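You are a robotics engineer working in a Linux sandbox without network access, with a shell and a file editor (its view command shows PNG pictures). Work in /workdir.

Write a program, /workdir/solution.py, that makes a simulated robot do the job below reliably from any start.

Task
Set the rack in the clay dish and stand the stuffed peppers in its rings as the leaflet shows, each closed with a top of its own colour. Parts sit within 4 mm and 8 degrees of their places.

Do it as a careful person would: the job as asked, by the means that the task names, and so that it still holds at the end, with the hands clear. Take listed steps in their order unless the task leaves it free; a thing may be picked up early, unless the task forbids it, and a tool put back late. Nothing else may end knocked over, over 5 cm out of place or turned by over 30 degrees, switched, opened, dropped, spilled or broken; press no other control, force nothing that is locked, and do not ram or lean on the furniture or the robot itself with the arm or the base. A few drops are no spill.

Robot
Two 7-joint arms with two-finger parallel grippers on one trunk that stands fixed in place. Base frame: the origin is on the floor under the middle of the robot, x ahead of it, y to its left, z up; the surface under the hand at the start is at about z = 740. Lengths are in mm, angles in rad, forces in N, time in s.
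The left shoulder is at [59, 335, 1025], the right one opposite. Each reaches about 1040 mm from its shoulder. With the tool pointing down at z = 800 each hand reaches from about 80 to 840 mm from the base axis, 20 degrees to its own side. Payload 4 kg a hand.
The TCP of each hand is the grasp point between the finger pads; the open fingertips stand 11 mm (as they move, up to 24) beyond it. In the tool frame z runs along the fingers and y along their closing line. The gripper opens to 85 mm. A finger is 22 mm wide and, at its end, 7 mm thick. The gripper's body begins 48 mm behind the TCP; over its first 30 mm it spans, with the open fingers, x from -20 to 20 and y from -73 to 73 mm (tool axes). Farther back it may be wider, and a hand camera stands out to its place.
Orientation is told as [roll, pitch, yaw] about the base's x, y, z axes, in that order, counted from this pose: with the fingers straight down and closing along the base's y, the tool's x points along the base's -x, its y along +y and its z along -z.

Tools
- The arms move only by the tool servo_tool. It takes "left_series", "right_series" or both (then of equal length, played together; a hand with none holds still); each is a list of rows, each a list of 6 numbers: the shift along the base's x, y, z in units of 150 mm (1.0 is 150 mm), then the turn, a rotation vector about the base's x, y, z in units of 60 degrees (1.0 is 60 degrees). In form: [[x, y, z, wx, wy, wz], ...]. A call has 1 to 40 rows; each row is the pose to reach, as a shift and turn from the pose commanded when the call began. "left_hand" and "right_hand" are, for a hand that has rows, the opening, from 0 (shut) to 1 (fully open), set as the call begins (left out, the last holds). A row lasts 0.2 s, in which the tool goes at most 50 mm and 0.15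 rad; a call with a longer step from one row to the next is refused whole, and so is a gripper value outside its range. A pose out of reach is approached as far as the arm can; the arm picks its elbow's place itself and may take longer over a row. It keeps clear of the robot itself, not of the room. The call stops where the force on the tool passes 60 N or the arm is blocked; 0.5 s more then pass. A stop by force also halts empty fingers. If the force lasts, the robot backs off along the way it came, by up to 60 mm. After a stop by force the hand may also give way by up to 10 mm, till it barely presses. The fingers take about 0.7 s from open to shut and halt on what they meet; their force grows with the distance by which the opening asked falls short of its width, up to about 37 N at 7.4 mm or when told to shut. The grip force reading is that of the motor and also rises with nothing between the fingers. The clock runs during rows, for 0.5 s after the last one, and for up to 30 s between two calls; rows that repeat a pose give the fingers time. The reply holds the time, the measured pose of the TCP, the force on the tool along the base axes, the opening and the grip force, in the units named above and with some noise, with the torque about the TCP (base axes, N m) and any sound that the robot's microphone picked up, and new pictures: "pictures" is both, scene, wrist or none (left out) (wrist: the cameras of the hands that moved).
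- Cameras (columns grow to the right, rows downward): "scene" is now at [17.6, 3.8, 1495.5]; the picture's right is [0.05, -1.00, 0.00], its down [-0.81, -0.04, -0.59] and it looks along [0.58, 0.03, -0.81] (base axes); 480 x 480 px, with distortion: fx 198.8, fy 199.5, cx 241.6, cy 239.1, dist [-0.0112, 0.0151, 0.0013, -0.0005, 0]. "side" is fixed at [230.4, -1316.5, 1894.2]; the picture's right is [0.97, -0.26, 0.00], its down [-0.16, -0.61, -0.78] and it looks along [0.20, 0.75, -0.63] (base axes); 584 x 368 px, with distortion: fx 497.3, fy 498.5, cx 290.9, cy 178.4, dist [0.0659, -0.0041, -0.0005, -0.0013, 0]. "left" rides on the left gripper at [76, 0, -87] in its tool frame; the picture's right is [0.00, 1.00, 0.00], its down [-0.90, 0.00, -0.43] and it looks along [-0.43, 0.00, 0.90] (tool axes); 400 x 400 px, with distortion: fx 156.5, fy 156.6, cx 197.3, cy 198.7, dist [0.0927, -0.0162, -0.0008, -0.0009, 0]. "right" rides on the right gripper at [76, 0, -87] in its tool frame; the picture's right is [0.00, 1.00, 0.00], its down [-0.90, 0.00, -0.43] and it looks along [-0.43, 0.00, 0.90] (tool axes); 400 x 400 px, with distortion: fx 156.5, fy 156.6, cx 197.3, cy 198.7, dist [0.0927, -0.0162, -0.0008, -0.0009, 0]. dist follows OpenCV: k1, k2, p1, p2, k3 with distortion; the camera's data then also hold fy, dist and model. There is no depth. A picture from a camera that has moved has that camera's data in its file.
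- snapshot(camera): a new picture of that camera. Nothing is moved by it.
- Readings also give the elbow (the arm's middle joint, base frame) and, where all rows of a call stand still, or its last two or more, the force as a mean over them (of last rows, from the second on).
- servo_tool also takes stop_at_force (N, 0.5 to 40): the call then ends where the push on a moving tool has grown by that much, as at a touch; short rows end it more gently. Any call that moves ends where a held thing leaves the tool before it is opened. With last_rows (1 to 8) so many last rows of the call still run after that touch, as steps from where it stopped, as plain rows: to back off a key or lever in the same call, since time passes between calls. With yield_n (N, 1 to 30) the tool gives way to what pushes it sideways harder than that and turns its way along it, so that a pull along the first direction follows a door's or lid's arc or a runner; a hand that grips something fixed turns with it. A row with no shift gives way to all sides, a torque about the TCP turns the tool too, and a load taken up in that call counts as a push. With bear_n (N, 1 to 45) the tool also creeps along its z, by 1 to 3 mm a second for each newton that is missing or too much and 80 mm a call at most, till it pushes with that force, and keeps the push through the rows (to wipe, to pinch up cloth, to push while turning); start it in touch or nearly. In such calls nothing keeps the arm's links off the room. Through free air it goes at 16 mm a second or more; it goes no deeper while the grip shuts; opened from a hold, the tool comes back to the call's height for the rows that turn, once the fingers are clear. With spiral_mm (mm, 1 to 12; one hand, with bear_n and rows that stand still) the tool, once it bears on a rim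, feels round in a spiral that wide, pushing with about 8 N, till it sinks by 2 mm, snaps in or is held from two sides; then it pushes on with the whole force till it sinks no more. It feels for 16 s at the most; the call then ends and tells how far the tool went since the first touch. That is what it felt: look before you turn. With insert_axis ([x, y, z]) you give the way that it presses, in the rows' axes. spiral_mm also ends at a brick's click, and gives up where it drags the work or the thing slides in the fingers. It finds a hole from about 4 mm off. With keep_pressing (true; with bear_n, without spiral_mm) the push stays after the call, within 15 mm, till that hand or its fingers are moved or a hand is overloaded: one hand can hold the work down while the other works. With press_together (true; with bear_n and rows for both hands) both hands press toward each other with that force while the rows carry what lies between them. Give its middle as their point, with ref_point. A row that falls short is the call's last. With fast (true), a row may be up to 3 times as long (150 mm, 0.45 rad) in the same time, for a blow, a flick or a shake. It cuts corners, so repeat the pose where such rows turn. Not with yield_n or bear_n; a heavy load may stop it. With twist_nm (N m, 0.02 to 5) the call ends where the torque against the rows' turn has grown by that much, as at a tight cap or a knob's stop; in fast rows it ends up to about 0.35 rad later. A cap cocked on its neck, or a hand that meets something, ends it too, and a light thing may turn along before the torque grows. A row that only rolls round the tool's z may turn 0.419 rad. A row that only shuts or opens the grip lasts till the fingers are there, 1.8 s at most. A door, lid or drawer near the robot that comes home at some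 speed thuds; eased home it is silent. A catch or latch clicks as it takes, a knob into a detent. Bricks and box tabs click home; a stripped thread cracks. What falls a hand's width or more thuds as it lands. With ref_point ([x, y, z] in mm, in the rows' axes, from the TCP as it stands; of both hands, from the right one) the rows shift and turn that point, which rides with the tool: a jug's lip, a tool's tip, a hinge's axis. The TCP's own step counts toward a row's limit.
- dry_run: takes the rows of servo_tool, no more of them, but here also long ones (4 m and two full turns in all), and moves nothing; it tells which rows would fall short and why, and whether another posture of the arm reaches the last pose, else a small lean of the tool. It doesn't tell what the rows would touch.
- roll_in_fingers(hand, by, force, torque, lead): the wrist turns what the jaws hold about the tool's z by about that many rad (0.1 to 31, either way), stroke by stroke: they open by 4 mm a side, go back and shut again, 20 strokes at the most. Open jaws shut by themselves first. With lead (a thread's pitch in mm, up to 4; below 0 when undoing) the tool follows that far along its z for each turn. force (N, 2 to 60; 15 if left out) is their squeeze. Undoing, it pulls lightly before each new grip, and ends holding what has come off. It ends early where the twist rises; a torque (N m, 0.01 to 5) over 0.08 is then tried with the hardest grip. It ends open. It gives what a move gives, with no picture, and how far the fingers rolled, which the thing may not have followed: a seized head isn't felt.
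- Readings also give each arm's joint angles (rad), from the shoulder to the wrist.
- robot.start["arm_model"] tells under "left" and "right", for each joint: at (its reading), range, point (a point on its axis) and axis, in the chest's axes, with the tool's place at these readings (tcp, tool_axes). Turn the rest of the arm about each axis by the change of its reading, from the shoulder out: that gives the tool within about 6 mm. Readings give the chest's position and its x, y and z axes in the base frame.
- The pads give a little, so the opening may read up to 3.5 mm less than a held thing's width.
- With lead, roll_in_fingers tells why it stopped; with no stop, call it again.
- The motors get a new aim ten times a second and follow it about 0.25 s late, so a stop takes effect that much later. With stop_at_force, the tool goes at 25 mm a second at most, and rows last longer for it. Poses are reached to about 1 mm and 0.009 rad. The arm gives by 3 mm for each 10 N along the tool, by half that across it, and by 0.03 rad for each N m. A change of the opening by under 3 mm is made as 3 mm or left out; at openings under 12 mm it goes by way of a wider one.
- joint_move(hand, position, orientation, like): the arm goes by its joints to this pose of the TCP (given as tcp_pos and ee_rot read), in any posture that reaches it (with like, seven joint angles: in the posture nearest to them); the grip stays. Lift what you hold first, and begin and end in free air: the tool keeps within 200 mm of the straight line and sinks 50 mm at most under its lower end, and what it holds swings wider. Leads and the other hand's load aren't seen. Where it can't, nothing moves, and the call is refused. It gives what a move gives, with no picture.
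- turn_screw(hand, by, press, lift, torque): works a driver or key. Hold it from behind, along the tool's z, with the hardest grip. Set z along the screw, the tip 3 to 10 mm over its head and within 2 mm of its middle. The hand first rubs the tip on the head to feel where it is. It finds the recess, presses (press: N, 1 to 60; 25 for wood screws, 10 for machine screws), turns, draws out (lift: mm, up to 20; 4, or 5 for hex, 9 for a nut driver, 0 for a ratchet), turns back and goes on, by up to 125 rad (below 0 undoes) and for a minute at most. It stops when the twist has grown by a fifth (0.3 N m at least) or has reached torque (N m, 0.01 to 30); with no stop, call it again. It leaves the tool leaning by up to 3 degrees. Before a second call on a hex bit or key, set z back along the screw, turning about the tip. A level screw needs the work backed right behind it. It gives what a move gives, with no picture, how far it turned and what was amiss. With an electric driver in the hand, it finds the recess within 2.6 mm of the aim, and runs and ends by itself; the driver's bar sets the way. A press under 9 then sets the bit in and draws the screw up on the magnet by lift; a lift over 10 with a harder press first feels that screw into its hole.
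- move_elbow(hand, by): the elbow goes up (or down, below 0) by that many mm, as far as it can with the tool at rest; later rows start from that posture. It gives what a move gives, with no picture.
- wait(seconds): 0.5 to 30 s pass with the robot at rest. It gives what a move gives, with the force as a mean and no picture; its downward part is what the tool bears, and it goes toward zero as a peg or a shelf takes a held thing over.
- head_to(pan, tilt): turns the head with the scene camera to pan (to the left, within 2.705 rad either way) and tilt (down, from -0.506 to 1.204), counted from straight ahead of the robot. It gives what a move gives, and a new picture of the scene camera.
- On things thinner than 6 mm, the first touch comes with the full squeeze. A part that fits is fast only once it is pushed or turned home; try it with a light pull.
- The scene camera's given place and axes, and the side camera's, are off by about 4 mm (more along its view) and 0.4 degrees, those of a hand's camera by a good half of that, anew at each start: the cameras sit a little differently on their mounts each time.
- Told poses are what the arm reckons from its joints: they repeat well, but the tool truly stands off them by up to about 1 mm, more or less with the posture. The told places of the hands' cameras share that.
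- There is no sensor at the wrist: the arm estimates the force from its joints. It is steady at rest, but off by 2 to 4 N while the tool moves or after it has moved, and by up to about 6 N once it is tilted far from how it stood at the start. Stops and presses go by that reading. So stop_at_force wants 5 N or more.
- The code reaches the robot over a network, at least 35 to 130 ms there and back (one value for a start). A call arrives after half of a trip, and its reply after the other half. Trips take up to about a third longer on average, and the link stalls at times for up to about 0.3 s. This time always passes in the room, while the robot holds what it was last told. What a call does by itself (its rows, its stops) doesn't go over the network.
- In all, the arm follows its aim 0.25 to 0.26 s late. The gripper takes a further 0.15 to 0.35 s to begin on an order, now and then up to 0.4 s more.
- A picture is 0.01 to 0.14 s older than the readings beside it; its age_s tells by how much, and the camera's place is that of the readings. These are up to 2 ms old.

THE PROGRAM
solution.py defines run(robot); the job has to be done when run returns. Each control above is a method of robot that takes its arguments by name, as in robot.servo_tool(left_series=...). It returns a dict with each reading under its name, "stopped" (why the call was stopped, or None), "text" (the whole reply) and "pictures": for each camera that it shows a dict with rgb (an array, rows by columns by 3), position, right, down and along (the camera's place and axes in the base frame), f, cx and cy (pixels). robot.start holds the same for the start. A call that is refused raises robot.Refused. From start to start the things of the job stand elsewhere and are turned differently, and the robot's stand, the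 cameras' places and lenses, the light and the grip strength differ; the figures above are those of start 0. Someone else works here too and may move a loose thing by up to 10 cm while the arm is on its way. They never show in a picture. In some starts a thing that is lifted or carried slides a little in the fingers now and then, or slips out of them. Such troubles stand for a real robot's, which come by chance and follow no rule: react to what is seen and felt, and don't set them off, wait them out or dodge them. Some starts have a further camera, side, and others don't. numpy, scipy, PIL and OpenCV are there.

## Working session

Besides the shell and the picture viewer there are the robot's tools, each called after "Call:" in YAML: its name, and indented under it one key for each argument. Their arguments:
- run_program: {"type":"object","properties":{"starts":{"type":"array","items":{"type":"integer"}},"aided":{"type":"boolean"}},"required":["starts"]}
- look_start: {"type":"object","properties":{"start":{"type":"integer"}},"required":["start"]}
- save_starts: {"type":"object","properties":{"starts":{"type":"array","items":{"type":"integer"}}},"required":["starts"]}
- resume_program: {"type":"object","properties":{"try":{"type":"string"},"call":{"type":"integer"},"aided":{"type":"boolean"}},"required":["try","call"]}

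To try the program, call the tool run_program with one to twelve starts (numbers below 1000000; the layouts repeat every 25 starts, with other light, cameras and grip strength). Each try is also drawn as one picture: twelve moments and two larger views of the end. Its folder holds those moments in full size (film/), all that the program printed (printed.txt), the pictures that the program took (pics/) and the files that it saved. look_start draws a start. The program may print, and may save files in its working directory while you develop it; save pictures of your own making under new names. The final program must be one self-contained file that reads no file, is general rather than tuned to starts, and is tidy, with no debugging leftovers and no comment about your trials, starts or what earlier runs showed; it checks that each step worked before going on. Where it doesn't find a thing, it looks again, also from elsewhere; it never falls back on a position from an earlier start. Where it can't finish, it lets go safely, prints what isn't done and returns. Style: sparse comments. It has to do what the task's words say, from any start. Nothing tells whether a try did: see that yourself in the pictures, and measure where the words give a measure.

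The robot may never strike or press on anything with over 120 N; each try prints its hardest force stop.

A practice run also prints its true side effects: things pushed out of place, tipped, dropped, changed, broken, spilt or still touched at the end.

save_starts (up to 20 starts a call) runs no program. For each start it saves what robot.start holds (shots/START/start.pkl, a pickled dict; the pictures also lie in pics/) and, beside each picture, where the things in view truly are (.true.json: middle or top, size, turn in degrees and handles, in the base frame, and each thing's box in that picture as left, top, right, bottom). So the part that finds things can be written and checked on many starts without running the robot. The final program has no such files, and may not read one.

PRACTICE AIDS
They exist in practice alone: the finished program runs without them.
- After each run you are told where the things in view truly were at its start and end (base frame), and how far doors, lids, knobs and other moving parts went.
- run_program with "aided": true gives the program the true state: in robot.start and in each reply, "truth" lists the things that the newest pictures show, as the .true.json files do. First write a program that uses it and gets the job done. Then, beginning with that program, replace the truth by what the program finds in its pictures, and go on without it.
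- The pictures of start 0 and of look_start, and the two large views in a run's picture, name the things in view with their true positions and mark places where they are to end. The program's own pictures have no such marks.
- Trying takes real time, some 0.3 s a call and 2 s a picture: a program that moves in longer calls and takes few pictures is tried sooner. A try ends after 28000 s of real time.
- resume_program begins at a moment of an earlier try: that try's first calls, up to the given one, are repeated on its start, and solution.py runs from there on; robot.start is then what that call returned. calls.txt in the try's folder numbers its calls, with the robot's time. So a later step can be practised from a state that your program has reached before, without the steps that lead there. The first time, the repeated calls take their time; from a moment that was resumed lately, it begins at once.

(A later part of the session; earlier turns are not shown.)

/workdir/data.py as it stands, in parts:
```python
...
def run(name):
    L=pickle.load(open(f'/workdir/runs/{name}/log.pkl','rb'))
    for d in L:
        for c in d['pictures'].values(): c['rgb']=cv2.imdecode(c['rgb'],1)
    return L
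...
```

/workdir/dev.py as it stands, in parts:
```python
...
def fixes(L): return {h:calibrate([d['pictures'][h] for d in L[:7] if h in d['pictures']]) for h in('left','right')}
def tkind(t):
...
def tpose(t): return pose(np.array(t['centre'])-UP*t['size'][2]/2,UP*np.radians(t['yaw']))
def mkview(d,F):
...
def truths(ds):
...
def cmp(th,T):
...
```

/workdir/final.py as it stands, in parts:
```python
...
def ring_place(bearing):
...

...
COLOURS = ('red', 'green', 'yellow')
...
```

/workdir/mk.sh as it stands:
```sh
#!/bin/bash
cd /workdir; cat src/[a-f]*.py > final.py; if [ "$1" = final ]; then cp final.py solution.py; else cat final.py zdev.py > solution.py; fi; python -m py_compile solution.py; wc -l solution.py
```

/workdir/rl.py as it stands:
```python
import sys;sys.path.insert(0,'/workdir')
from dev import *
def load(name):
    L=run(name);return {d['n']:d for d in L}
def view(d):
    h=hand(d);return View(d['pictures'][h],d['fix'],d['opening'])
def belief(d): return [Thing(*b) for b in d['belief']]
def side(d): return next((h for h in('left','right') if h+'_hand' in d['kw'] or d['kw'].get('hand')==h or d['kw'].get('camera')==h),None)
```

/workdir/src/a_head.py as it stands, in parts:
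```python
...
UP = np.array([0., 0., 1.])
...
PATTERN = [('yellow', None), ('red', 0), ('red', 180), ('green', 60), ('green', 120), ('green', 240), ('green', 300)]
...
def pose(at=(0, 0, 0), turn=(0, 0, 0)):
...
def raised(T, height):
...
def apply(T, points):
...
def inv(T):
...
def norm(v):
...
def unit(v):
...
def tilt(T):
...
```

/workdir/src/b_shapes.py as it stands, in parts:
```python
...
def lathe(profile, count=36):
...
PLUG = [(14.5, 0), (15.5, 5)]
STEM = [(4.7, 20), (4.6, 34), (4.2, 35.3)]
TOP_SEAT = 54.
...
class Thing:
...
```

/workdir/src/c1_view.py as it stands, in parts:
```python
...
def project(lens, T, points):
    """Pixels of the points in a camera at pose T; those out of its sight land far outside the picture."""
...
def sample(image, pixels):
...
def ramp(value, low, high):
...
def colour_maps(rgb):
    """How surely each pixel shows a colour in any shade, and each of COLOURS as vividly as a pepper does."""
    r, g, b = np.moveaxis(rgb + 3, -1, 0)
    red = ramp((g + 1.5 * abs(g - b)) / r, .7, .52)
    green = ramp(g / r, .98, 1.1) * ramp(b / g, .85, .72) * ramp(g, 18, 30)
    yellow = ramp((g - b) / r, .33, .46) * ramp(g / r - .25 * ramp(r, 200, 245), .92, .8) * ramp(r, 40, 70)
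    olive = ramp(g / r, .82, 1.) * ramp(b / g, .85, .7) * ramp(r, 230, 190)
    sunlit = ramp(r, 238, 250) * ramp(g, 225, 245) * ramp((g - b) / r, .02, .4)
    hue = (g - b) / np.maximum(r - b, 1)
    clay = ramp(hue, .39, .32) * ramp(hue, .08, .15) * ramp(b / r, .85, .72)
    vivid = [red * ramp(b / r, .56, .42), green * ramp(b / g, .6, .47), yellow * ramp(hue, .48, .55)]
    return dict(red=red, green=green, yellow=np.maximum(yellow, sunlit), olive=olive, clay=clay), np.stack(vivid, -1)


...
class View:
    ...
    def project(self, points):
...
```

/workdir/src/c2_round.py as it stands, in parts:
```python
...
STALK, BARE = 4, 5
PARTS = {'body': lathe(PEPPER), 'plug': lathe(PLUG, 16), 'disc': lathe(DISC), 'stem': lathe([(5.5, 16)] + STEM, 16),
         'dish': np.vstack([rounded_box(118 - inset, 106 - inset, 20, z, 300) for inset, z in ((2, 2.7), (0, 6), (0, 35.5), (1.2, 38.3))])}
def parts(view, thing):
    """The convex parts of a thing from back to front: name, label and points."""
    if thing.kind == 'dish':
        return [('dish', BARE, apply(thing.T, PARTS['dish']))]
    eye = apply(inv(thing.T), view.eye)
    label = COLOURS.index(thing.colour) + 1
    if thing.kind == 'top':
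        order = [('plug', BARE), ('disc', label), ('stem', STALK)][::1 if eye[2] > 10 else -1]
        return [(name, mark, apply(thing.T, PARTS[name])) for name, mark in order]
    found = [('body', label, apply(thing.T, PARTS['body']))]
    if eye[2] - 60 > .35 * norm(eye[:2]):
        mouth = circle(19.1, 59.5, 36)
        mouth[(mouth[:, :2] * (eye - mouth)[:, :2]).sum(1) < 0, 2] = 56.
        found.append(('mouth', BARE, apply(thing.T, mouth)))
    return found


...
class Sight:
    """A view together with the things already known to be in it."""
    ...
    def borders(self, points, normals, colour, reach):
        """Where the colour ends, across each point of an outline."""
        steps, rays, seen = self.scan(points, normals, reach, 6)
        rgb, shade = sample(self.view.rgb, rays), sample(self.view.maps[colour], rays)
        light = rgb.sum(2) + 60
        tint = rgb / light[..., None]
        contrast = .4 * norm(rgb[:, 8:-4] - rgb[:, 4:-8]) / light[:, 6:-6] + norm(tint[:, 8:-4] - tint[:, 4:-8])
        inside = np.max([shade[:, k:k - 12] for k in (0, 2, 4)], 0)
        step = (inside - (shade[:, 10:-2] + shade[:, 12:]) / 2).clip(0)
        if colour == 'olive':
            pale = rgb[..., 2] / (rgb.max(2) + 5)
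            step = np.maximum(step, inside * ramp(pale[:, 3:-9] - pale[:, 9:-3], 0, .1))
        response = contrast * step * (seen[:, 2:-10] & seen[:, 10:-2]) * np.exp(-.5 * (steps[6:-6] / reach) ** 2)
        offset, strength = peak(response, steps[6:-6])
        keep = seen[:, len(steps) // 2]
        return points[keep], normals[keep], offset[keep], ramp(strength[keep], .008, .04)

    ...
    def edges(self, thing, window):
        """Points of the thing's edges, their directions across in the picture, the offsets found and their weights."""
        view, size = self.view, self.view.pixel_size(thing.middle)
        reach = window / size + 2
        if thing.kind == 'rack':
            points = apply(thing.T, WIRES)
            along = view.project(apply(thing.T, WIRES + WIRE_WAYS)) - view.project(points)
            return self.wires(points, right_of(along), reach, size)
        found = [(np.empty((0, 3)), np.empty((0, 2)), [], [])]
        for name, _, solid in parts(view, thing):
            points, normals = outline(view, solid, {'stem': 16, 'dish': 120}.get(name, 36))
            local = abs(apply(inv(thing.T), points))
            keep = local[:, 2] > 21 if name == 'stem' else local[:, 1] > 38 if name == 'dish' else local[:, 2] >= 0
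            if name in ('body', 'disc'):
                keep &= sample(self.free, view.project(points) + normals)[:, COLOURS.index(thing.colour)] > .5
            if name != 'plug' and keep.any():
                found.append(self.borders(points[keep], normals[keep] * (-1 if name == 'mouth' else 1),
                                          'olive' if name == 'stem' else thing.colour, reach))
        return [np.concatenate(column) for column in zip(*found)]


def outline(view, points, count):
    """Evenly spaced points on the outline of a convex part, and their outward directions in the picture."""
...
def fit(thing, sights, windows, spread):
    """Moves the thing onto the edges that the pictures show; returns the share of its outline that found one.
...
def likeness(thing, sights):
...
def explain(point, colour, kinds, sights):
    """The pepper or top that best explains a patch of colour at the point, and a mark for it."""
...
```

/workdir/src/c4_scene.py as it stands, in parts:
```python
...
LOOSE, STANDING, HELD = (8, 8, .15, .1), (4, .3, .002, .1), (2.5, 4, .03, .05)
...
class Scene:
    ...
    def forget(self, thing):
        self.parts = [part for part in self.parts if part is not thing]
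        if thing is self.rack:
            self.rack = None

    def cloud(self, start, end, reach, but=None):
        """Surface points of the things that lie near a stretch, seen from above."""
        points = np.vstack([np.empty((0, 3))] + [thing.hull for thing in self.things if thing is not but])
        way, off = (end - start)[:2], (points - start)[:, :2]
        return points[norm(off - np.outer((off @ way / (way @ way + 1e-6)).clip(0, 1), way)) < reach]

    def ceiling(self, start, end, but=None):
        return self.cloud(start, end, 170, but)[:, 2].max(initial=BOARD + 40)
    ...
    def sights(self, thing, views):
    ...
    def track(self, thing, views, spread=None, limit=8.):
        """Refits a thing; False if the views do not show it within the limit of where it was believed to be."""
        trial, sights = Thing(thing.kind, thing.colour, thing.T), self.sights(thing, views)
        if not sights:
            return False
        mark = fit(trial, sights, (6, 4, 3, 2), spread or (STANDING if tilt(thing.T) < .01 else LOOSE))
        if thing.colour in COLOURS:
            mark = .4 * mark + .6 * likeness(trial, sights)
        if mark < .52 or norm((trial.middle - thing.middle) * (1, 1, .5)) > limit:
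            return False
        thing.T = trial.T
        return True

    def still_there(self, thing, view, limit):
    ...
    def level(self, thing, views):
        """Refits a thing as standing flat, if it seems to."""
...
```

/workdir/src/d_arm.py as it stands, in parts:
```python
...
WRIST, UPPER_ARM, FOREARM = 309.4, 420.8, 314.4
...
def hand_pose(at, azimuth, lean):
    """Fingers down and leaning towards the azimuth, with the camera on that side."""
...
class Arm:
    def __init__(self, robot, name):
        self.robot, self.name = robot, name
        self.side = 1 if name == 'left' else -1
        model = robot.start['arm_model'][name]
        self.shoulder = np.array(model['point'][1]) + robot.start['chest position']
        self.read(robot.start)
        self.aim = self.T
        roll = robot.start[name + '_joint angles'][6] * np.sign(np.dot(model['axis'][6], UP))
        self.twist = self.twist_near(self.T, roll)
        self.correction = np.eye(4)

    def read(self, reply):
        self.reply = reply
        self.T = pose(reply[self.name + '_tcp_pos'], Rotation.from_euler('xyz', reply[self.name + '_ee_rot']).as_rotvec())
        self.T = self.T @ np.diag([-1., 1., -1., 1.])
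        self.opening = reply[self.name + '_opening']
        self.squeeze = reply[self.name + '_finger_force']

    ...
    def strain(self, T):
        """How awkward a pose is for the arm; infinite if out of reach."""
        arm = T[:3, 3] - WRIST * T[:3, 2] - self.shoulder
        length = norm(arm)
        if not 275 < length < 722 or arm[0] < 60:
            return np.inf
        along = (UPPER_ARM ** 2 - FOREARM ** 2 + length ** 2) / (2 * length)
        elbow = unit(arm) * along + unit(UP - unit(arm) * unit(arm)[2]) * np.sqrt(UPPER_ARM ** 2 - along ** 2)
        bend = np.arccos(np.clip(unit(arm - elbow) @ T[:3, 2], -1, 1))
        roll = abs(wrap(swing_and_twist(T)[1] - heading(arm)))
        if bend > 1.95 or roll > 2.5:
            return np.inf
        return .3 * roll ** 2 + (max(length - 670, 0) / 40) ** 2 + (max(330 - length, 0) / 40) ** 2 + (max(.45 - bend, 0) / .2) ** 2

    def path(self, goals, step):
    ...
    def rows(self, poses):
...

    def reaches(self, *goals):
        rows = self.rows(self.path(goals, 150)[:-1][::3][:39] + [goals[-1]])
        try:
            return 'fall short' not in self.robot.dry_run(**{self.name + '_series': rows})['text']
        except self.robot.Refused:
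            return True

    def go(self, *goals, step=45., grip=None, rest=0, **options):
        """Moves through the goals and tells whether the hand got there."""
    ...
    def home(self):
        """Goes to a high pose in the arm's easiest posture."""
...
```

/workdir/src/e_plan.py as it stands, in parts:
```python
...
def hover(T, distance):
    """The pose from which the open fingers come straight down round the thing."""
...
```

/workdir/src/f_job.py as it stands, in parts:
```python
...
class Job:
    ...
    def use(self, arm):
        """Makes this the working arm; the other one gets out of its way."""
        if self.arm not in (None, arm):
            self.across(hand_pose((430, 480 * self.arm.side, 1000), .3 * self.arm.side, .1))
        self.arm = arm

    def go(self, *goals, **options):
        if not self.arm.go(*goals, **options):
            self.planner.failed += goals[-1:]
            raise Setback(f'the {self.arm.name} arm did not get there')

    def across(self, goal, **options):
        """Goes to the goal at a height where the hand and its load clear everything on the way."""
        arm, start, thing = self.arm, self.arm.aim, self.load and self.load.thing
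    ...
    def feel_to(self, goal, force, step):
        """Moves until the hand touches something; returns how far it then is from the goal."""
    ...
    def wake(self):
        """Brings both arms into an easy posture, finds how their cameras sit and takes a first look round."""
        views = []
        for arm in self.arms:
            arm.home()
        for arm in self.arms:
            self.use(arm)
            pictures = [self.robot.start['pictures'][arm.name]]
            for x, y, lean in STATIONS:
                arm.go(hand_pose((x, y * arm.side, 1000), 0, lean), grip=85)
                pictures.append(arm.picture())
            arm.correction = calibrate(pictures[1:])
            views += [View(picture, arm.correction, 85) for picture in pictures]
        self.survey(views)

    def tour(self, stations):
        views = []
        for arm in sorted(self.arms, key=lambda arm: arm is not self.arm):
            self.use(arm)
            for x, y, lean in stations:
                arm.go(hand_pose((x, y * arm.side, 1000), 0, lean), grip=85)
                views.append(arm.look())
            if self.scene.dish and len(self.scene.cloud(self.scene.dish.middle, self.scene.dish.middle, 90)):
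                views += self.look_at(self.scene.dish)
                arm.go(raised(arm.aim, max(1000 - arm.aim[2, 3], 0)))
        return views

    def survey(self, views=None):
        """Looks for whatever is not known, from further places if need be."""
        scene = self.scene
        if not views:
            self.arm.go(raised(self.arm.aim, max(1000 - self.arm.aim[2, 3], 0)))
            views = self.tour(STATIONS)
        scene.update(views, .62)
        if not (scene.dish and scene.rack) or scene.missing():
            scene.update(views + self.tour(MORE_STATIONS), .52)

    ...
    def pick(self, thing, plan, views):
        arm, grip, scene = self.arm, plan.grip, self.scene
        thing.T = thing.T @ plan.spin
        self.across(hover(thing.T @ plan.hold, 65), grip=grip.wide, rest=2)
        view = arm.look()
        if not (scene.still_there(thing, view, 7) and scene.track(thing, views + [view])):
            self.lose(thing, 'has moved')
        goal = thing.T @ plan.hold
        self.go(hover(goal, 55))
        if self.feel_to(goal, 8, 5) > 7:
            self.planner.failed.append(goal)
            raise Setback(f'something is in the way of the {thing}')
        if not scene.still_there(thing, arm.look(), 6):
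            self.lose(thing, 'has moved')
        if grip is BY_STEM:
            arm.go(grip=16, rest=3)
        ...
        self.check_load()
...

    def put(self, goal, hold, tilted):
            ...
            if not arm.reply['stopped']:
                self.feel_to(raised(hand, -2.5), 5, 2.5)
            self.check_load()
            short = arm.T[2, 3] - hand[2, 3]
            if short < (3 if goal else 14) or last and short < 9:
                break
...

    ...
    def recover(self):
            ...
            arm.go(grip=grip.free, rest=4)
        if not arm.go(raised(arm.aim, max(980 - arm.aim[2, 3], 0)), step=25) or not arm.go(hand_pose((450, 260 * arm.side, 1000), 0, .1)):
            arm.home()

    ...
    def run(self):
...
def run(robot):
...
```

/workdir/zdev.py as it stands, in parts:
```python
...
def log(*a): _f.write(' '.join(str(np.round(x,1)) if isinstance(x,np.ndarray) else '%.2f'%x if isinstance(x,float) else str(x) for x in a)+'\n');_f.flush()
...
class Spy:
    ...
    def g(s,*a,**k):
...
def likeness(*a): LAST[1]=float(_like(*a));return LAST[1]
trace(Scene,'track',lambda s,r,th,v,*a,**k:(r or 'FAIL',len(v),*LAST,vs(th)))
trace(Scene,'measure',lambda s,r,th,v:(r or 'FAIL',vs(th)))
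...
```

View /tmp/m.png

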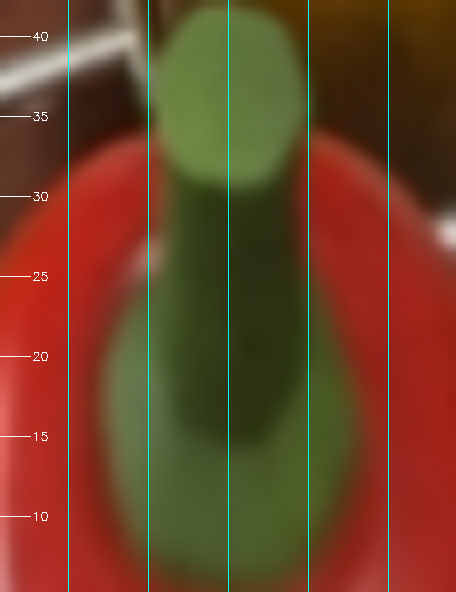

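```bash
cd /workdir && python /tmp/t3.py | tail -9 && python - <<'E'
p='src/c1_view.py';s=open(p).read()
s=s.replace('''    sunlit =''','''    stalk = ramp(b / g, .36, .46) * ramp(b / g, .8, .66) * ramp(g / r, .92, 1.04)
    sunlit =''')
s=s.replace("olive=olive, clay=clay)","olive=olive, stalk=stalk, clay=clay)")
open(p,'w').write(s)
p='src/b_shapes.py';s=open(p).read()
s=s.replace("STEM = [(4.7, 20), (4.6, 34), (4.2, 35.3)]","CALYX = [(8.3, 15), (7.6, 16.5), (4.5, 20)]\nSTEM = [(4.3, 19), (4.7, 34.5), (4.3, 35.5)]")
open(p,'w').write(s)
p='src/c2_round.py';s=open(p).read()
s=s.replace("'stem': lathe([(5.5, 16)] + STEM, 16),","'calyx': lathe(CALYX, 16), 'stem': lathe(STEM, 16),")
s=s.replace("('disc', label), ('stem', STALK)]","('disc', label), ('calyx', STALK), ('stem', STALK)]")
s=s.replace('''        if colour == 'olive':
            pale = rgb[..., 2] / (rgb.max(2) + 5)
            step = np.maximum(step, inside * ramp(pale[:, 3:-9] - pale[:, 9:-3], 0, .1))
''','')
old=s[s.index("        found = [(np.empty((0, 3))"):s.index("        return [np.concatenate(column)")]
new='''        found, pieces = [(np.empty((0, 3)), np.empty((0, 2)), [], [])], parts(view, thing)
        for k, (name, label, solid) in enumerate(pieces):
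            points, normals = outline(view, solid, {'calyx': 16, 'stem': 20, 'dish': 120}.get(name, 36))
            local, beyond = abs(apply(inv(thing.T), points)), view.project(points) + normals
            keep = local[:, 1] > 38 if name == 'dish' else np.full(len(points), name != 'plug')
            if name in ('body', 'disc'):
                keep &= sample(self.free, beyond)[:, label - 1] > .5
            if label == STALK:
                for other in (other for j, (_, mark, other) in enumerate(pieces) if j > k or (j < k and mark == STALK)):
                    hull = cv2.convexHull(np.float32(view.project(other)))
                    keep &= [cv2.pointPolygonTest(hull, pixel.tolist(), True) < -.5 for pixel in beyond]
            if keep.any():
                found.append(self.borders(points[keep], normals[keep] * (-1 if name == 'mouth' else 1),
                                          'stalk' if label == STALK else thing.colour, reach))
'''
s=s.replace(old,new);open(p,'w').write(s)
E
python /tmp/t3.py | tail -9
cat > /tmp/t12.py <<'E'
import sys;sys.path.insert(0,'/workdir')
from rl import *
rng=np.random.default_rng(0)
def test(ds,vs,p,name):
    A=[(Thing(*tkind(x),tpose(x)),x) for x in truths(ds[-1:])]
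    th,x=min(((a,x) for a,x in A if a.kind=='top'),key=lambda a:norm(a[0].middle-p));pe=min((a for a,_ in A if a.kind=='pepper'),key=lambda a:norm(a.middle-p))
    S=[Sight(v,[a for a,_ in A if a is not th]) for v in vs];g=Thing('top',th.colour,pose((*rng.normal(0,1,2),54))@pe.T)
    sup=fit(g,S,(5,4,3,2,2),(4,2,.2,.1));e,dt,_=cmp(g,[x]);print(name,th,len(vs),'%.2f %.2f'%(sup,likeness(g,S)),e,'tilt %.0f'%np.degrees(tilt(g.T)),x['tilt'])
L=load('013_start0')
for a,b,p in((253,263,(652,72)),(287,297,(651,141)),(323,333,(651,5)),(357,367,(591,107)),(432,442,(591,107)),(468,477,(591,41)),(534,544,(710,39))):
    ds=[L[n] for n in range(a,b+1) if L[n]['tag']=='snapshot'][-3:];test(ds,[view(d) for d in ds],np.array([*p,823.]),a)
ds=[d for n,d in L.items() if n>599 and d['tag']=='snapshot']
for p in((652,72),(651,141),(651,5),(591,107),(591,41),(710,39),(710,108)): test(ds,[view(d) for d in ds],np.array([*p,823.]),'final')
O=run(RUNS[9]);F=fixes(O)
ds=[d for d in O[-45:] if d['tag'] in('after','aim','final') and any(t['centre']==[653,106,833] for t in d['truth'])]
for k in(0,3,6,9): test(ds[k:k+3],[mkview(d,F) for d in ds[k:k+3]],np.array([653,106,823.]),'cocked')
E
python /tmp/t12.py
```

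```text
10 39 green pepper 0.84 [ 1.01  2.84 -0.19] 8 0
('pepper', 'green') 37 mean [ 0.84  0.45  0.7  -0.3   2.92] sd [0.04 0.79 1.32 0.92 1.89]
('pepper', 'red') 21 mean [ 0.8   0.27  0.44 -0.41  2.41] sd [0.04 0.67 1.27 1.2  1.87]
('pepper', 'yellow') 9 mean [ 0.82 -0.06  0.45 -1.28  2.93] sd [0.06 0.82 1.24 1.82 1.94]
('top', 'green') 25 mean [ 0.95 -0.65  0.45 -0.43  3.95] sd [0.01 0.74 0.69 1.47 3.25]
('top', 'red') 3 mean [ 0.9  -0.21 -0.25 -0.76  1.47] sd [0.02 0.26 0.67 0.65 0.64]
('top', 'tilted') 10 mean [ 0.93  1.04 -0.06 -1.61  0.19] sd [0.03 0.91 0.92 0.88 0.94]
('top', 'yellow') 3 mean [ 0.94 -0.17  1.04 -2.55  2.63] sd [0.02 0.26 0.57 1.57 1.12]
13 108 0.17529320937615853
10 39 green pepper 0.84 [ 1.01  2.84 -0.19] 8 0
('pepper', 'green') 37 mean [ 0.84  0.45  0.7  -0.3   2.92] sd [0.04 0.79 1.32 0.92 1.89]
('pepper', 'red') 21 mean [ 0.8   0.27  0.44 -0.41  2.41] sd [0.04 0.67 1.27 1.2  1.87]
('pepper', 'yellow') 9 mean [ 0.82 -0.06  0.45 -1.28  2.93] sd [0.06 0.82 1.24 1.82 1.94]
('top', 'green') 25 mean [ 0.91 -0.41  0.44 -0.33  3.08] sd [0.01 0.86 0.83 1.53 2.72]
('top', 'red') 3 mean [ 0.91 -0.2  -0.17 -0.78  1.15] sd [0.03 0.31 0.62 0.54 0.34]
('top', 'tilted') 10 mean [ 0.89  1.07 -0.03 -1.75 -0.  ] sd [0.04 0.94 0.97 1.   0.95]
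('top', 'yellow') 3 mean [ 0.88 -0.14  0.58 -2.21  1.68] sd [0.03 0.15 0.28 1.22 0.37]
10 108 0.19447476554799964
253 yellow top 3 0.90 0.97 [ 0.87 -0.09  1.51] tilt 2 0
287 red top 3 0.94 0.97 [0.35 1.07 1.04] tilt 1 0
323 red top 3 0.89 0.94 [0.22 0.07 1.7 ] tilt 1 0
357 green top 3 0.75 0.95 [ 0.37 -0.31  1.86] tilt 2 0
432 green top 3 0.79 0.97 [0.4  1.47 1.32] tilt 3 0
468 green top 3 0.72 0.98 [0.9  0.56 1.11] tilt 2 0
534 green top 3 0.66 0.97 [-0.02  0.21  2.  ] tilt 0 0
final yellow top 3 0.92 0.95 [0.35 1.27 0.22] tilt 2 0
final red top 3 0.87 0.95 [0.49 0.66 0.48] tilt 4 0
final red top 3 0.99 0.95 [0.68 1.63 1.1 ] tilt 2 0
final green top 3 0.61 0.95 [1.35 1.09 0.18] tilt 2 0
final green top 3 0.66 0.97 [2.47 0.97 1.17] tilt 4 0
final green top 3 0.70 0.96 [1.33 0.78 0.57] tilt 0 0
final green top 3 0.68 0.95 [0.53 0.19 0.19] tilt 1 0
cocked red top 3 0.88 0.91 [ 0.02 -0.24 -0.26] tilt 18 17
cocked red top 3 0.73 0.84 [ 0.04 -0.22 -0.39] tilt 18 17
cocked red top 3 0.89 0.91 [-0.04 -1.36 -0.04] tilt 18 17
cocked red top 3 0.97 0.94 [-0.14 -1.01 -0.13] tilt 17 17
```

```bash
cd /workdir && python - <<'E'
from rl import *
exec(open('src/d_arm.py').read())
L=load('013_start0');rows=[];prev={}
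for n,d in L.items():
    for h,sg in(('left',1),('right',-1)):
        if h+'_joint angles' not in d or n<3: continue
        j=d[h+'_joint angles']
        if h in prev and norm(np.subtract(prev[h],j))<.05: continue
        T=pose(d[h+'_tcp_pos'],Rotation.from_euler('xyz',d[h+'_ee_rot']).as_rotvec())@np.diag([-1.,1,-1,1])
        sh=np.array(L[0]['arm_model'][h]['point'][1])+L[0]['chest position'];arm=T[:3,3]-WRIST*T[:3,2]-sh;length=norm(arm)
        along=(UPPER_ARM**2-FOREARM**2+length**2)/(2*length);up=unit(UP-unit(arm)*unit(arm)[2]);el=unit(arm)*along+up*np.sqrt(max(UPPER_ARM**2-along**2,0))
        f=unit(arm-el);s=unit(np.cross(UP,arm));dn=np.cross(s,f)
        if h in prev and (prev[h][5]>0)!=(j[5]>0): print(n,h,'flip',prev[h],j,'in/side',rows[-1][1:3],T[:3,2]@dn,T[:3,2]@s)
        prev[h]=j;rows.append(np.array([n,T[:3,2]@dn,T[:3,2]@s,j[4],j[5],j[6],j[2],length]))
r=np.array(rows);r=r[r[:,4]>0]
for lo,hi in((-1,0),(0,.2),(.2,.3),(.3,.4),(.4,.5),(.5,.6),(.6,1)):
    q=r[(r[:,1]>lo)&(r[:,1]<hi)]
    if len(q): print(lo,hi,len(q),'j6 min',q[:,4].min(),'j5',abs(q[:,3]).max(),'j7',abs(q[:,5]).max(),'j3',abs(q[:,6]).max())
E
```

```text
77 left flip [0.194, 0.953, -0.161, 1.012, -0.3, 0.948, 1.14] [0.466, 0.635, -0.346, 2.077, -0.515, -0.41, 0.565] in/side [ 0.74 -0.36] -0.3280249317549692 0.043440578827177244
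81 left flip [0.466, 0.635, -0.342, 2.077, -0.511, -0.408, 0.562] [0.698, 0.96, 0.178, 0.939, -0.281, 0.955, 0.407] in/side [-0.33  0.04] 0.8104251482964737 -0.07680910677936677
99 right flip [-0.351, 0.192, 0.056, 1.805, -0.026, 1.04, 0.12] [-0.056, 0.684, -0.089, 2.004, -0.136, -0.344, 0.169] in/side [ 0.86 -0.01] -0.3286702708189885 -0.014749166178137794
103 right flip [-0.061, 0.689, -0.093, 2.009, -0.129, -0.361, 0.164] [-0.543, 1.087, -0.524, 0.89, 0.106, 0.949, 0.913] in/side [-0.34 -0.01] 0.7539964831180089 0.36488687403413633
129 right flip [0.866, 0.822, 0.271, 1.286, 0.237, 0.815, -1.143] [0.506, 0.576, 0.428, 2.225, 0.579, -0.517, -0.571] in/side [ 0.68 -0.37] -0.401187411972227 0.06891297278169001
133 right flip [0.506, 0.578, 0.422, 2.224, 0.571, -0.513, -0.567] [0.056, 0.904, -0.508, 1.169, 0.527, 0.864, -0.305] in/side [-0.4   0.07] 0.7235317359368373 0.007694506773769206
150 right flip [0.492, 0.859, -0.496, 1.136, 0.562, 0.965, -0.529] [0.794, 0.649, 0.771, 2.251, 0.658, -0.572, -0.864] in/side [ 0.78 -0.07] -0.41432828830451823 -0.0414467011852449
233 left flip [-1.531, 0.66, -0.688, 2.231, -0.979, 0.476, 2.374] [-0.131, 0.724, -1.093, 2.046, -1.892, -1.196, 0.789] in/side [ 0.2  -0.71] 0.45055251194124724 0.42184865711022335
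261 left flip [-0.251, 1.073, -1.375, 2.244, -0.993, -1.189, 1.312] [-0.555, 0.867, -0.73, 1.691, -0.49, 0.398, 1.581] in/side [-0.4   0.12] 0.21659972663744942 -0.6464646606840561
268 left flip [-1.248, 0.855, -0.902, 2.131, -0.482, 0.37, 1.96] [0.468, 0.724, -0.981, 2.011, -1.929, -1.168, 0.745] in/side [ 0.24 -0.72] 0.47261336665894443 0.43254789365114404
304 right flip [-0.291, 0.876, 0.871, 2.145, 1.52, -1.393, -0.422] [1.368, 0.955, 1.063, 2.269, -0.264, 0.065, -1.107] in/side [0.06 0.7 ] 0.030069467848900452 -0.7031293580696698
327 right flip [0.546, 0.635, 0.058, 1.4, -0.065, 0.635, 0.065] [0.456, 0.513, -0.066, 2.208, -0.052, -0.377, 0.075] in/side [ 0.6 -0. ] -0.35884549187649256 -0.002155707388220754
331 right flip [0.463, 0.515, -0.061, 2.21, -0.058, -0.384, 0.079] [1.337, 0.963, 0.934, 1.251, -0.49, 0.901, -0.621] in/side [-0.36 -0.  ] 0.7010584845166861 -0.3630518224967487
361 right flip [0.625, 0.745, -0.094, 1.138, 0.045, 0.937, 0.089] [0.829, 0.525, 0.112, 2.176, 0.021, -0.356, -0.084] in/side [0.81 0.03] -0.3397958354955673 -0.045927515295813535
365 right flip [0.827, 0.524, 0.11, 2.178, 0.019, -0.356, -0.082] [-0.122, 0.976, -0.89, 1.253, 0.463, 0.867, 0.668] in/side [-0.34 -0.05] 0.6813801438494428 0.36398565840876673
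373 right flip [-0.122, 0.976, -0.89, 1.253, 0.463, 0.867, 0.668] [0.838, 0.517, 0.119, 2.194, 0.023, -0.368, -0.094] in/side [0.68 0.36] -0.3527276576637997 -0.04947121246170123
377 right flip [0.836, 0.511, 0.117, 2.194, 0.021, -0.36, -0.089] [0.176, 0.829, -0.595, 1.337, 0.126, 0.66, 0.356] in/side [-0.34 -0.05] 0.5726409913502841 0.3525869420530385
414 left flip [0.407, 0.824, -0.932, 2.018, -1.513, -1.353, 0.691] [-0.852, 0.777, -0.922, 2.121, -0.766, 0.206, 1.939] in/side [0.14 0.67] 0.07571695924735473 -0.6718852529747774
440 left flip [-0.808, 0.744, -0.869, 2.119, -0.923, 0.232, 2.07] [0.361, 0.859, -0.998, 2.012, -1.489, -1.41, 0.71] in/side [ 0.07 -0.66] 0.13721704085235573 0.6729374931742793
448 left flip [0.288, 0.829, -0.953, 2.032, -1.623, -1.456, 0.567] [-1.395, 0.778, -0.922, 2.112, -0.532, 0.377, 1.881] in/side [0.25 0.71] 0.23466467793574108 -0.7099528365347307
475 left flip [-0.681, 0.805, -0.948, 2.072, -0.562, 0.166, 1.686] [0.611, 0.768, -0.7, 1.892, -1.567, -1.171, 0.805] in/side [ 0.07 -0.65] 0.16657289841105094 0.6610549158557718
485 left flip [-0.211, 1.47, -1.759, 1.14, -1.553, -1.077, 3.065] [0.155, 0.188, -0.033, 1.812, 0.024, 1.04, -0.201] in/side [ 0.44 -0.39] 0.8630519845336584 0.015692258811173837
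550 right flip [1.4, 0.745, 0.579, 2.178, 1.316, 0.405, -2.604] [-0.874, 0.672, -0.667, 2.025, 3.081, -0.391, -1.894] in/side [ 0.06 -0.7 ] 0.34804500656499765 0.41153660637475475
575 right flip [1.501, 1.419, 1.888, 1.429, 1.651, -1.178, -3.061] [0.145, 0.19, -0.052, 1.806, 0.033, 1.045, -0.211] in/side [ 0.41 -0.49] 0.8660458643548371 -0.020532480087500117
-1 0 1 j6 min 0.03 j5 0.279 j7 1.117 j3 1.025
0 0.2 21 j6 min 0.059 j5 1.377 j7 2.702 j3 1.26
0.2 0.3 13 j6 min 0.335 j5 0.979 j7 2.374 j3 1.323
0.3 0.4 13 j6 min 0.34 j5 0.927 j7 1.728 j3 0.756
0.4 0.5 12 j6 min 0.403 j5 0.953 j7 0.976 j3 0.855
0.5 0.6 20 j6 min 0.529 j5 0.97 j7 0.62 j3 0.899
0.6 1 108 j6 min 0.635 j5 0.932 j7 1.621 j3 0.934
```

```bash
cd /workdir && awk '/=== yellow top/,/=== green top/' runs/013_start0/log.txt | grep -v "track True [23]" | cut -c1-130 | head -44; python - <<'E'
from rl import *
L=load('013_start0')
for n in range(248,258):
    d=L[n]
    if 'left_tcp_pos' in d: print(n,d['kw'],d['left_tcp_pos'],d['left_ee_rot'],d['left_opening'],d['left_wrist_force'])
    else: print(n,[(t['name'],t['centre'],t['tilt']) for t in d['truth'] if 'yellow' in t['name']])
E
```

```text
[227] === yellow top goal t 318.60
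[235] measure True yellow top at [488. 380. 757.] tilt 0 err [0.9 0.3 0.3] true tilt 0
[235] plan 0.44 left 28 0.48 True
[239] track True 1 1.00 0.96 yellow top at [488. 381. 756.] tilt 1 err [ 0.5  1.1 -0.7] true tilt 0
[241] feel_to [-0.5 -1.  -0.7] None [-0.3, -1.6, 0.5] 35.60 0.00
[242] track True 1 0.92 0.94 yellow top at [487. 381. 756.] tilt 1 err [ 0.4  0.8 -1.4] true tilt 0
[246] track True 1 1.00 0.87 yellow top at [488. 380. 824.] tilt 0 err [ 0.2  1.  -1.4] true tilt 0
[249] track True 1 0.91 0.90 yellow top at [601. 126. 869.] tilt 0 err [1.5 0.3 0.3] true tilt 0
[249] track True 1 0.84 0.71 yellow pepper at [653.  72. 789.] tilt 0 err [ 0.8 -0.9 -0.3] true tilt 0
[252] feel_to [ 0.3 -1.1  0.6] None [-0.4, -0.8, 1.0] 9.20 20.50
[253] feel_to [ 0.6 -0.8  3.1] touch [-0.4, 1.2, 0.8] 9.20 20.70
[263] measure True yellow top at [653.  71. 831.] tilt 1 err [0.8 0.3 1. ] true tilt 0
[263] === red top goal t 367.00
[269] measure True red top at [476. 190. 757.] tilt 0 err [0.7 0.3 0.4] true tilt 0
[269] plan 0.48 left 28 0.48 True
[273] track True 1 0.95 0.94 red top at [476. 191. 756.] tilt 1 err [ 0.6  0.6 -1.2] true tilt 0
[275] feel_to [-0.6 -0.1  0.2] None [0.6, -0.6, 1.1] 36.40 0.10
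[276] track True 1 0.96 0.93 red top at [475. 191. 755.] tilt 1 err [ 0.4  1.  -2.1] true tilt 0
[280] track True 1 0.93 0.85 red top at [475. 191. 866.] tilt 0 err [ 0.3  0.5 -1.2] true tilt 0
[283] track True 1 0.91 0.87 red top at [598. 194. 882.] tilt 1 err [ 1.3  0.7 -1.4] true tilt 0
[283] track True 1 0.78 0.75 red pepper at [651. 141. 789.] tilt 0 err [ 0.4  0.3 -0.3] true tilt 0
[286] feel_to [-0.3 -0.3 -0. ] None [-0.8, 0.3, -0.3] 9.60 8.30
[287] feel_to [-0.1 -0.5  1.4] None [-0.5, 1.5, 2.0] 9.60 8.30
[297] measure True red top at [650. 141. 829.] tilt 2 err [ 0.3  0.6 -0.7] true tilt 0
[297] === red top goal t 406.20
[306] measure True red top at [ 556. -392.  758.] tilt 0 err [ 0.5 -0.5  0.5] true tilt 0
[306] plan 0.35 right 28 0.48 True
[309] track True 1 1.00 0.93 red top at [ 556. -390.  757.] tilt 1 err [ 0.   0.6 -0.5] true tilt 0
[311] feel_to [-0.5 -0.  -0.3] None [1.7, 0.2, 0.2] 36.00 0.00
[312] track True 1 0.91 0.89 red top at [ 556. -391.  757.] tilt 1 err [-0.   0.2 -0.4] true tilt 0
[316] track True 1 0.94 0.82 red top at [ 556. -391.  823.] tilt 0 err [ 0.4 -0.3 -1.1] true tilt 0
[319] track True 1 0.87 0.85 red top at [586. -35. 883.] tilt 0 err [-0.1 -0.2 -0.4] true tilt 0
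[319] track True 1 0.69 0.85 red pepper at [651.   5. 789.] tilt 0 err [ 1.3 -0.1 -0.1] true tilt 0
[322] feel_to [ 0.  -0.1  0.3] None [0.8, -1.1, 2.2] 9.20 19.80
[323] feel_to [-0.1  0.3  2.1] touch [0.5, -0.1, 3.2] 9.20 20.60
[333] measure True red top at [651.   5. 831.] tilt 1 err [-0.  -0.   1.1] true tilt 0
[333] === green top goal t 452.40
248 {} [594.1, 131.6, 893.5] [0.005, 0.487, 2.353] 9.2 [0.3, 0.5, -1.5]
249 [('stuffed yellow pepper', [652.0, 73.0, 789.0], 0), ('yellow pepper top', [599.0, 126.0, 869.0], 0)]
250 {} [645.4, 76.3, 891.2] [0.007, 0.482, 2.354] 9.2 [0.5, 0.0, -0.9]
251 {} [646.2, 76.1, 874.5] [0.005, 0.485, 2.353] 9.2 [-0.3, 0.5, -0.5]
252 {'stop_at_force': 6} [646.6, 76.2, 864.0] [0.005, 0.487, 2.353] 9.2 [-0.4, -0.8, 1.0]
253 {'stop_at_force': 5} [646.9, 76.5, 855.0] [0.005, 0.485, 2.353] 9.2 [-0.4, 1.2, 0.8]
254 {'left_hand': 0.29411764705882354} [646.9, 76.5, 855.0] [0.005, 0.485, 2.353] 25.2 [-0.5, 0.9, -0.3]
255 {} [646.1, 76.4, 945.5] [0.005, 0.485, 2.353] 25.2 [0.1, -0.6, -0.9]
256 [('stuffed yellow pepper', [652.0, 73.0, 789.0], 0), ('yellow pepper top', [652.0, 71.0, 830.0], 0)]
257 {} [529.2, 67.8, 888.7] [0.0, 0.803, 2.723] 25.2 [-0.3, -0.6, 0.0]
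```

```bash
cd /workdir && python - <<'E'
def sub(p,*pairs):
    s=open(p).read()
    for a,b in pairs:
        assert a in s,(p,a)
        s=s.replace(a,b)
    open(p,'w').write(s)
open('ed.py','w').write('''def sub(p,*pairs):
    p='/workdir/'+p;s=open(p).read()
    for a,b in zip(pairs[::2],pairs[1::2]):
        assert s.count(a)==1,(p,a,s.count(a))
        s=s.replace(a,b)
    open(p,'w').write(s)
''')
from ed import sub
sub('src/d_arm.py','''        bend = np.arccos(np.clip(unit(arm - elbow) @ T[:3, 2], -1, 1))
''','''        forearm = unit(arm - elbow)
        bend = np.arctan2(T[:3, 2] @ np.cross(unit(np.cross(UP, arm)), forearm), T[:3, 2] @ forearm)
''','''        return .3 * roll ** 2 + (max(length - 670, 0) / 40) ** 2 + (max(330 - length, 0) / 40) ** 2 + (max(.45 - bend, 0) / .2) ** 2
''','''        stretch = max(length - 670, 330 - length, 0)
        return .3 * roll ** 2 + (stretch / 40) ** 2 + min(max(.65 - bend, 0) / .14, 4.5) ** 2

    def contorted(self):
        joints = self.reply[self.name + '_joint angles']
        return joints[5] < 0 or max(abs(joints[0]), abs(joints[2]), abs(joints[4])) > 1.8
''')
s=open('src/d_arm.py').read();a=s.index('    def reaches');b=s.index('    def go(');open('src/d_arm.py','w').write(s[:a]+s[b:])
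sub('src/f_job.py','''        self.go(hover(goal, 55))
''','',
'''        self.arm = arm

''','''        self.arm = arm
        if arm and arm.contorted():
            self.rise()
            arm.home()

    def rise(self):
        return self.arm.go(raised(self.arm.aim, max(990 - self.arm.aim[2, 3], 0)), step=30)

''',
'''                arm.go(raised(arm.aim, max(1000 - arm.aim[2, 3], 0)))
''','''                self.rise()
''',
'''            self.arm.go(raised(self.arm.aim, max(1000 - self.arm.aim[2, 3], 0)))
''','''            self.rise()
''',
'''        if not arm.go(raised(arm.aim, max(980 - arm.aim[2, 3], 0)), step=25) or not arm.go(hand_pose((450, 260 * arm.side, 1000), 0, .1)):
            arm.home()''','''        if not self.rise():
            arm.home()''',
'''                self.feel_to(raised(hand, -2.5), 5, 2.5)
''','''                lag = (arm.aim - arm.T)[:3, 3] * (.7, .7, 0)
                self.feel_to(pose(lag - 4 * UP) @ hand, 5, 2.5)
''',
'''            if short < (3 if goal else 14) or last and short < 9:''','''            if short < (14 if not goal else 9 if last or thing.kind == 'pepper' else 3):''',
'''        for arm in self.arms:
            arm.home()
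        for arm in self.arms:''','''        for arm in self.arms:
            arm.home()
        for arm in self.arms[::-1]:''')
sub('src/c4_scene.py','''        trial, sights = Thing(thing.kind, thing.colour, thing.T), self.sights(thing, views)
        if not sights:
            return False
        mark = fit(trial, sights, (6, 4, 3, 2), spread or (STANDING if tilt(thing.T) < .01 else LOOSE))
        if thing.colour in COLOURS:
            mark = .4 * mark + .6 * likeness(trial, sights)
        if mark < .52 or norm((trial.middle - thing.middle) * (1, 1, .5)) > limit:
            return False
        thing.T = trial.T
        return True
''','''        trial, sights = Thing(thing.kind, thing.colour, thing.T), self.sights(thing, views)
        if not sights:
            return 0.
        mark = fit(trial, sights, (6, 4, 3, 2), spread or (STANDING if tilt(thing.T) < .01 else LOOSE))
        if thing.colour in COLOURS:
            mark = .4 * mark + .6 * likeness(trial, sights)
        if mark < .52 or norm((trial.middle - thing.middle) * (1, 1, .5)) > limit:
            return 0.
        thing.T = trial.T
        return mark
''','"""Refits a thing; False if','"""Refits a thing and returns a mark for the fit; zero if',
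'''        if thing is self.rack:
            found = self.track(thing, views, LOOSE, 15)
        else:
            mark, best = explain(thing.middle, thing.colour, [thing.kind], self.sights(thing, views))
            found = mark > .6
            thing.T = best.T if found else thing.T
        if found:
            self.level(thing, views)
        return found
''','''        mark = self.track(thing, views, LOOSE, 15)
        if thing.colour in COLOURS and mark < .8:
            other, found = explain(thing.middle, thing.colour, [thing.kind], self.sights(thing, views))
            if other > mark + .08:
                mark, thing.T = other, found.T
        if mark > .6:
            self.level(thing, views)
        return mark > .6
''')
sub('zdev.py',"(r or 'FAIL',len(v)","(float(r) or 'FAIL',len(v)")
E
./mk.sh
cat > ev.py <<'E'
import sys;sys.path.insert(0,'/workdir')
from dev import *
import re
ALL=[]
for r in sorted(sum([glob.glob('/workdir/runs/'+a+'*') for a in sys.argv[1:]],[]),key=os.path.getmtime):
    try: L=pickle.load(open(r+'/log.pkl','rb'))
    except Exception: print(r,'no log');continue
    S=[d for d in L if d['tag']=='snapshot' and d.get('truth')]
    txt=open(r+'/log.txt').read();out=''
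    if S:
        T=truths(S[-3:]);g=lambda k:[t for t in T if tkind(t)[0]==k]
        try:
            D=tpose(g('dish')[0]);R=tpose(g('rack')[0]);E=[]
            for c,b in PATTERN:
                pd,pr=apply(D,ring_place(b))[:2],apply(R,ring_place(b))[:2]
                if D[:3,0]@R[:3,0]<0: pr=apply(R,-ring_place(b))[:2]
                p,t=(min((x for x in g(k) if tkind(x)[1]==c),key=lambda x:norm(x['centre'][:2]-pd)) for k in('pepper','top'))
                P,Q=np.array(p['centre'][:2]),np.array(t['centre'][:2]);E.append([*(P-pd),*(P-pr),*(Q-P),*(Q-pd),t['tilt'],t['centre'][2]])
            E=np.array(E);ALL.append(E);m=norm(E[:,:8].reshape(-1,4,2)).max(0)
            out=f'rack {(R-D)[:3,3]} max p-dish %.1f p-rack %.1f t-p %.1f t-dish %.1f'%tuple(m)+f' tilt {E[:,8].max()} z {E[:,9].min()}-{E[:,9].max()}'
        except Exception as e: out='incomplete '+repr(e)
    print(os.path.basename(r),out,txt.strip().split('\n')[-1][:40],re.findall(r'\[(\d+)\] !!! SETBACK',txt))
if ALL:
    E=np.vstack(ALL);E=E[norm(E[:,:8])<15];print('mean',E.mean(0)[:8],'sd',E.std(0)[:8])
E
python ev.py 013
```

```text
1426 solution.py
013_start0 rack [1.  0.  6.5] max p-dish 2.4 p-rack 1.6 t-p 3.0 t-dish 4.5 tilt 0.0 z 830.0-830.0 end real 706.20 ['383', '483', '573']
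mean [ 0.86 -0.71 -0.14 -0.71 -0.29 -1.14  0.57 -1.86] sd [0.77 1.26 0.72 0.65 0.7  1.12 0.93 1.2 ]
```

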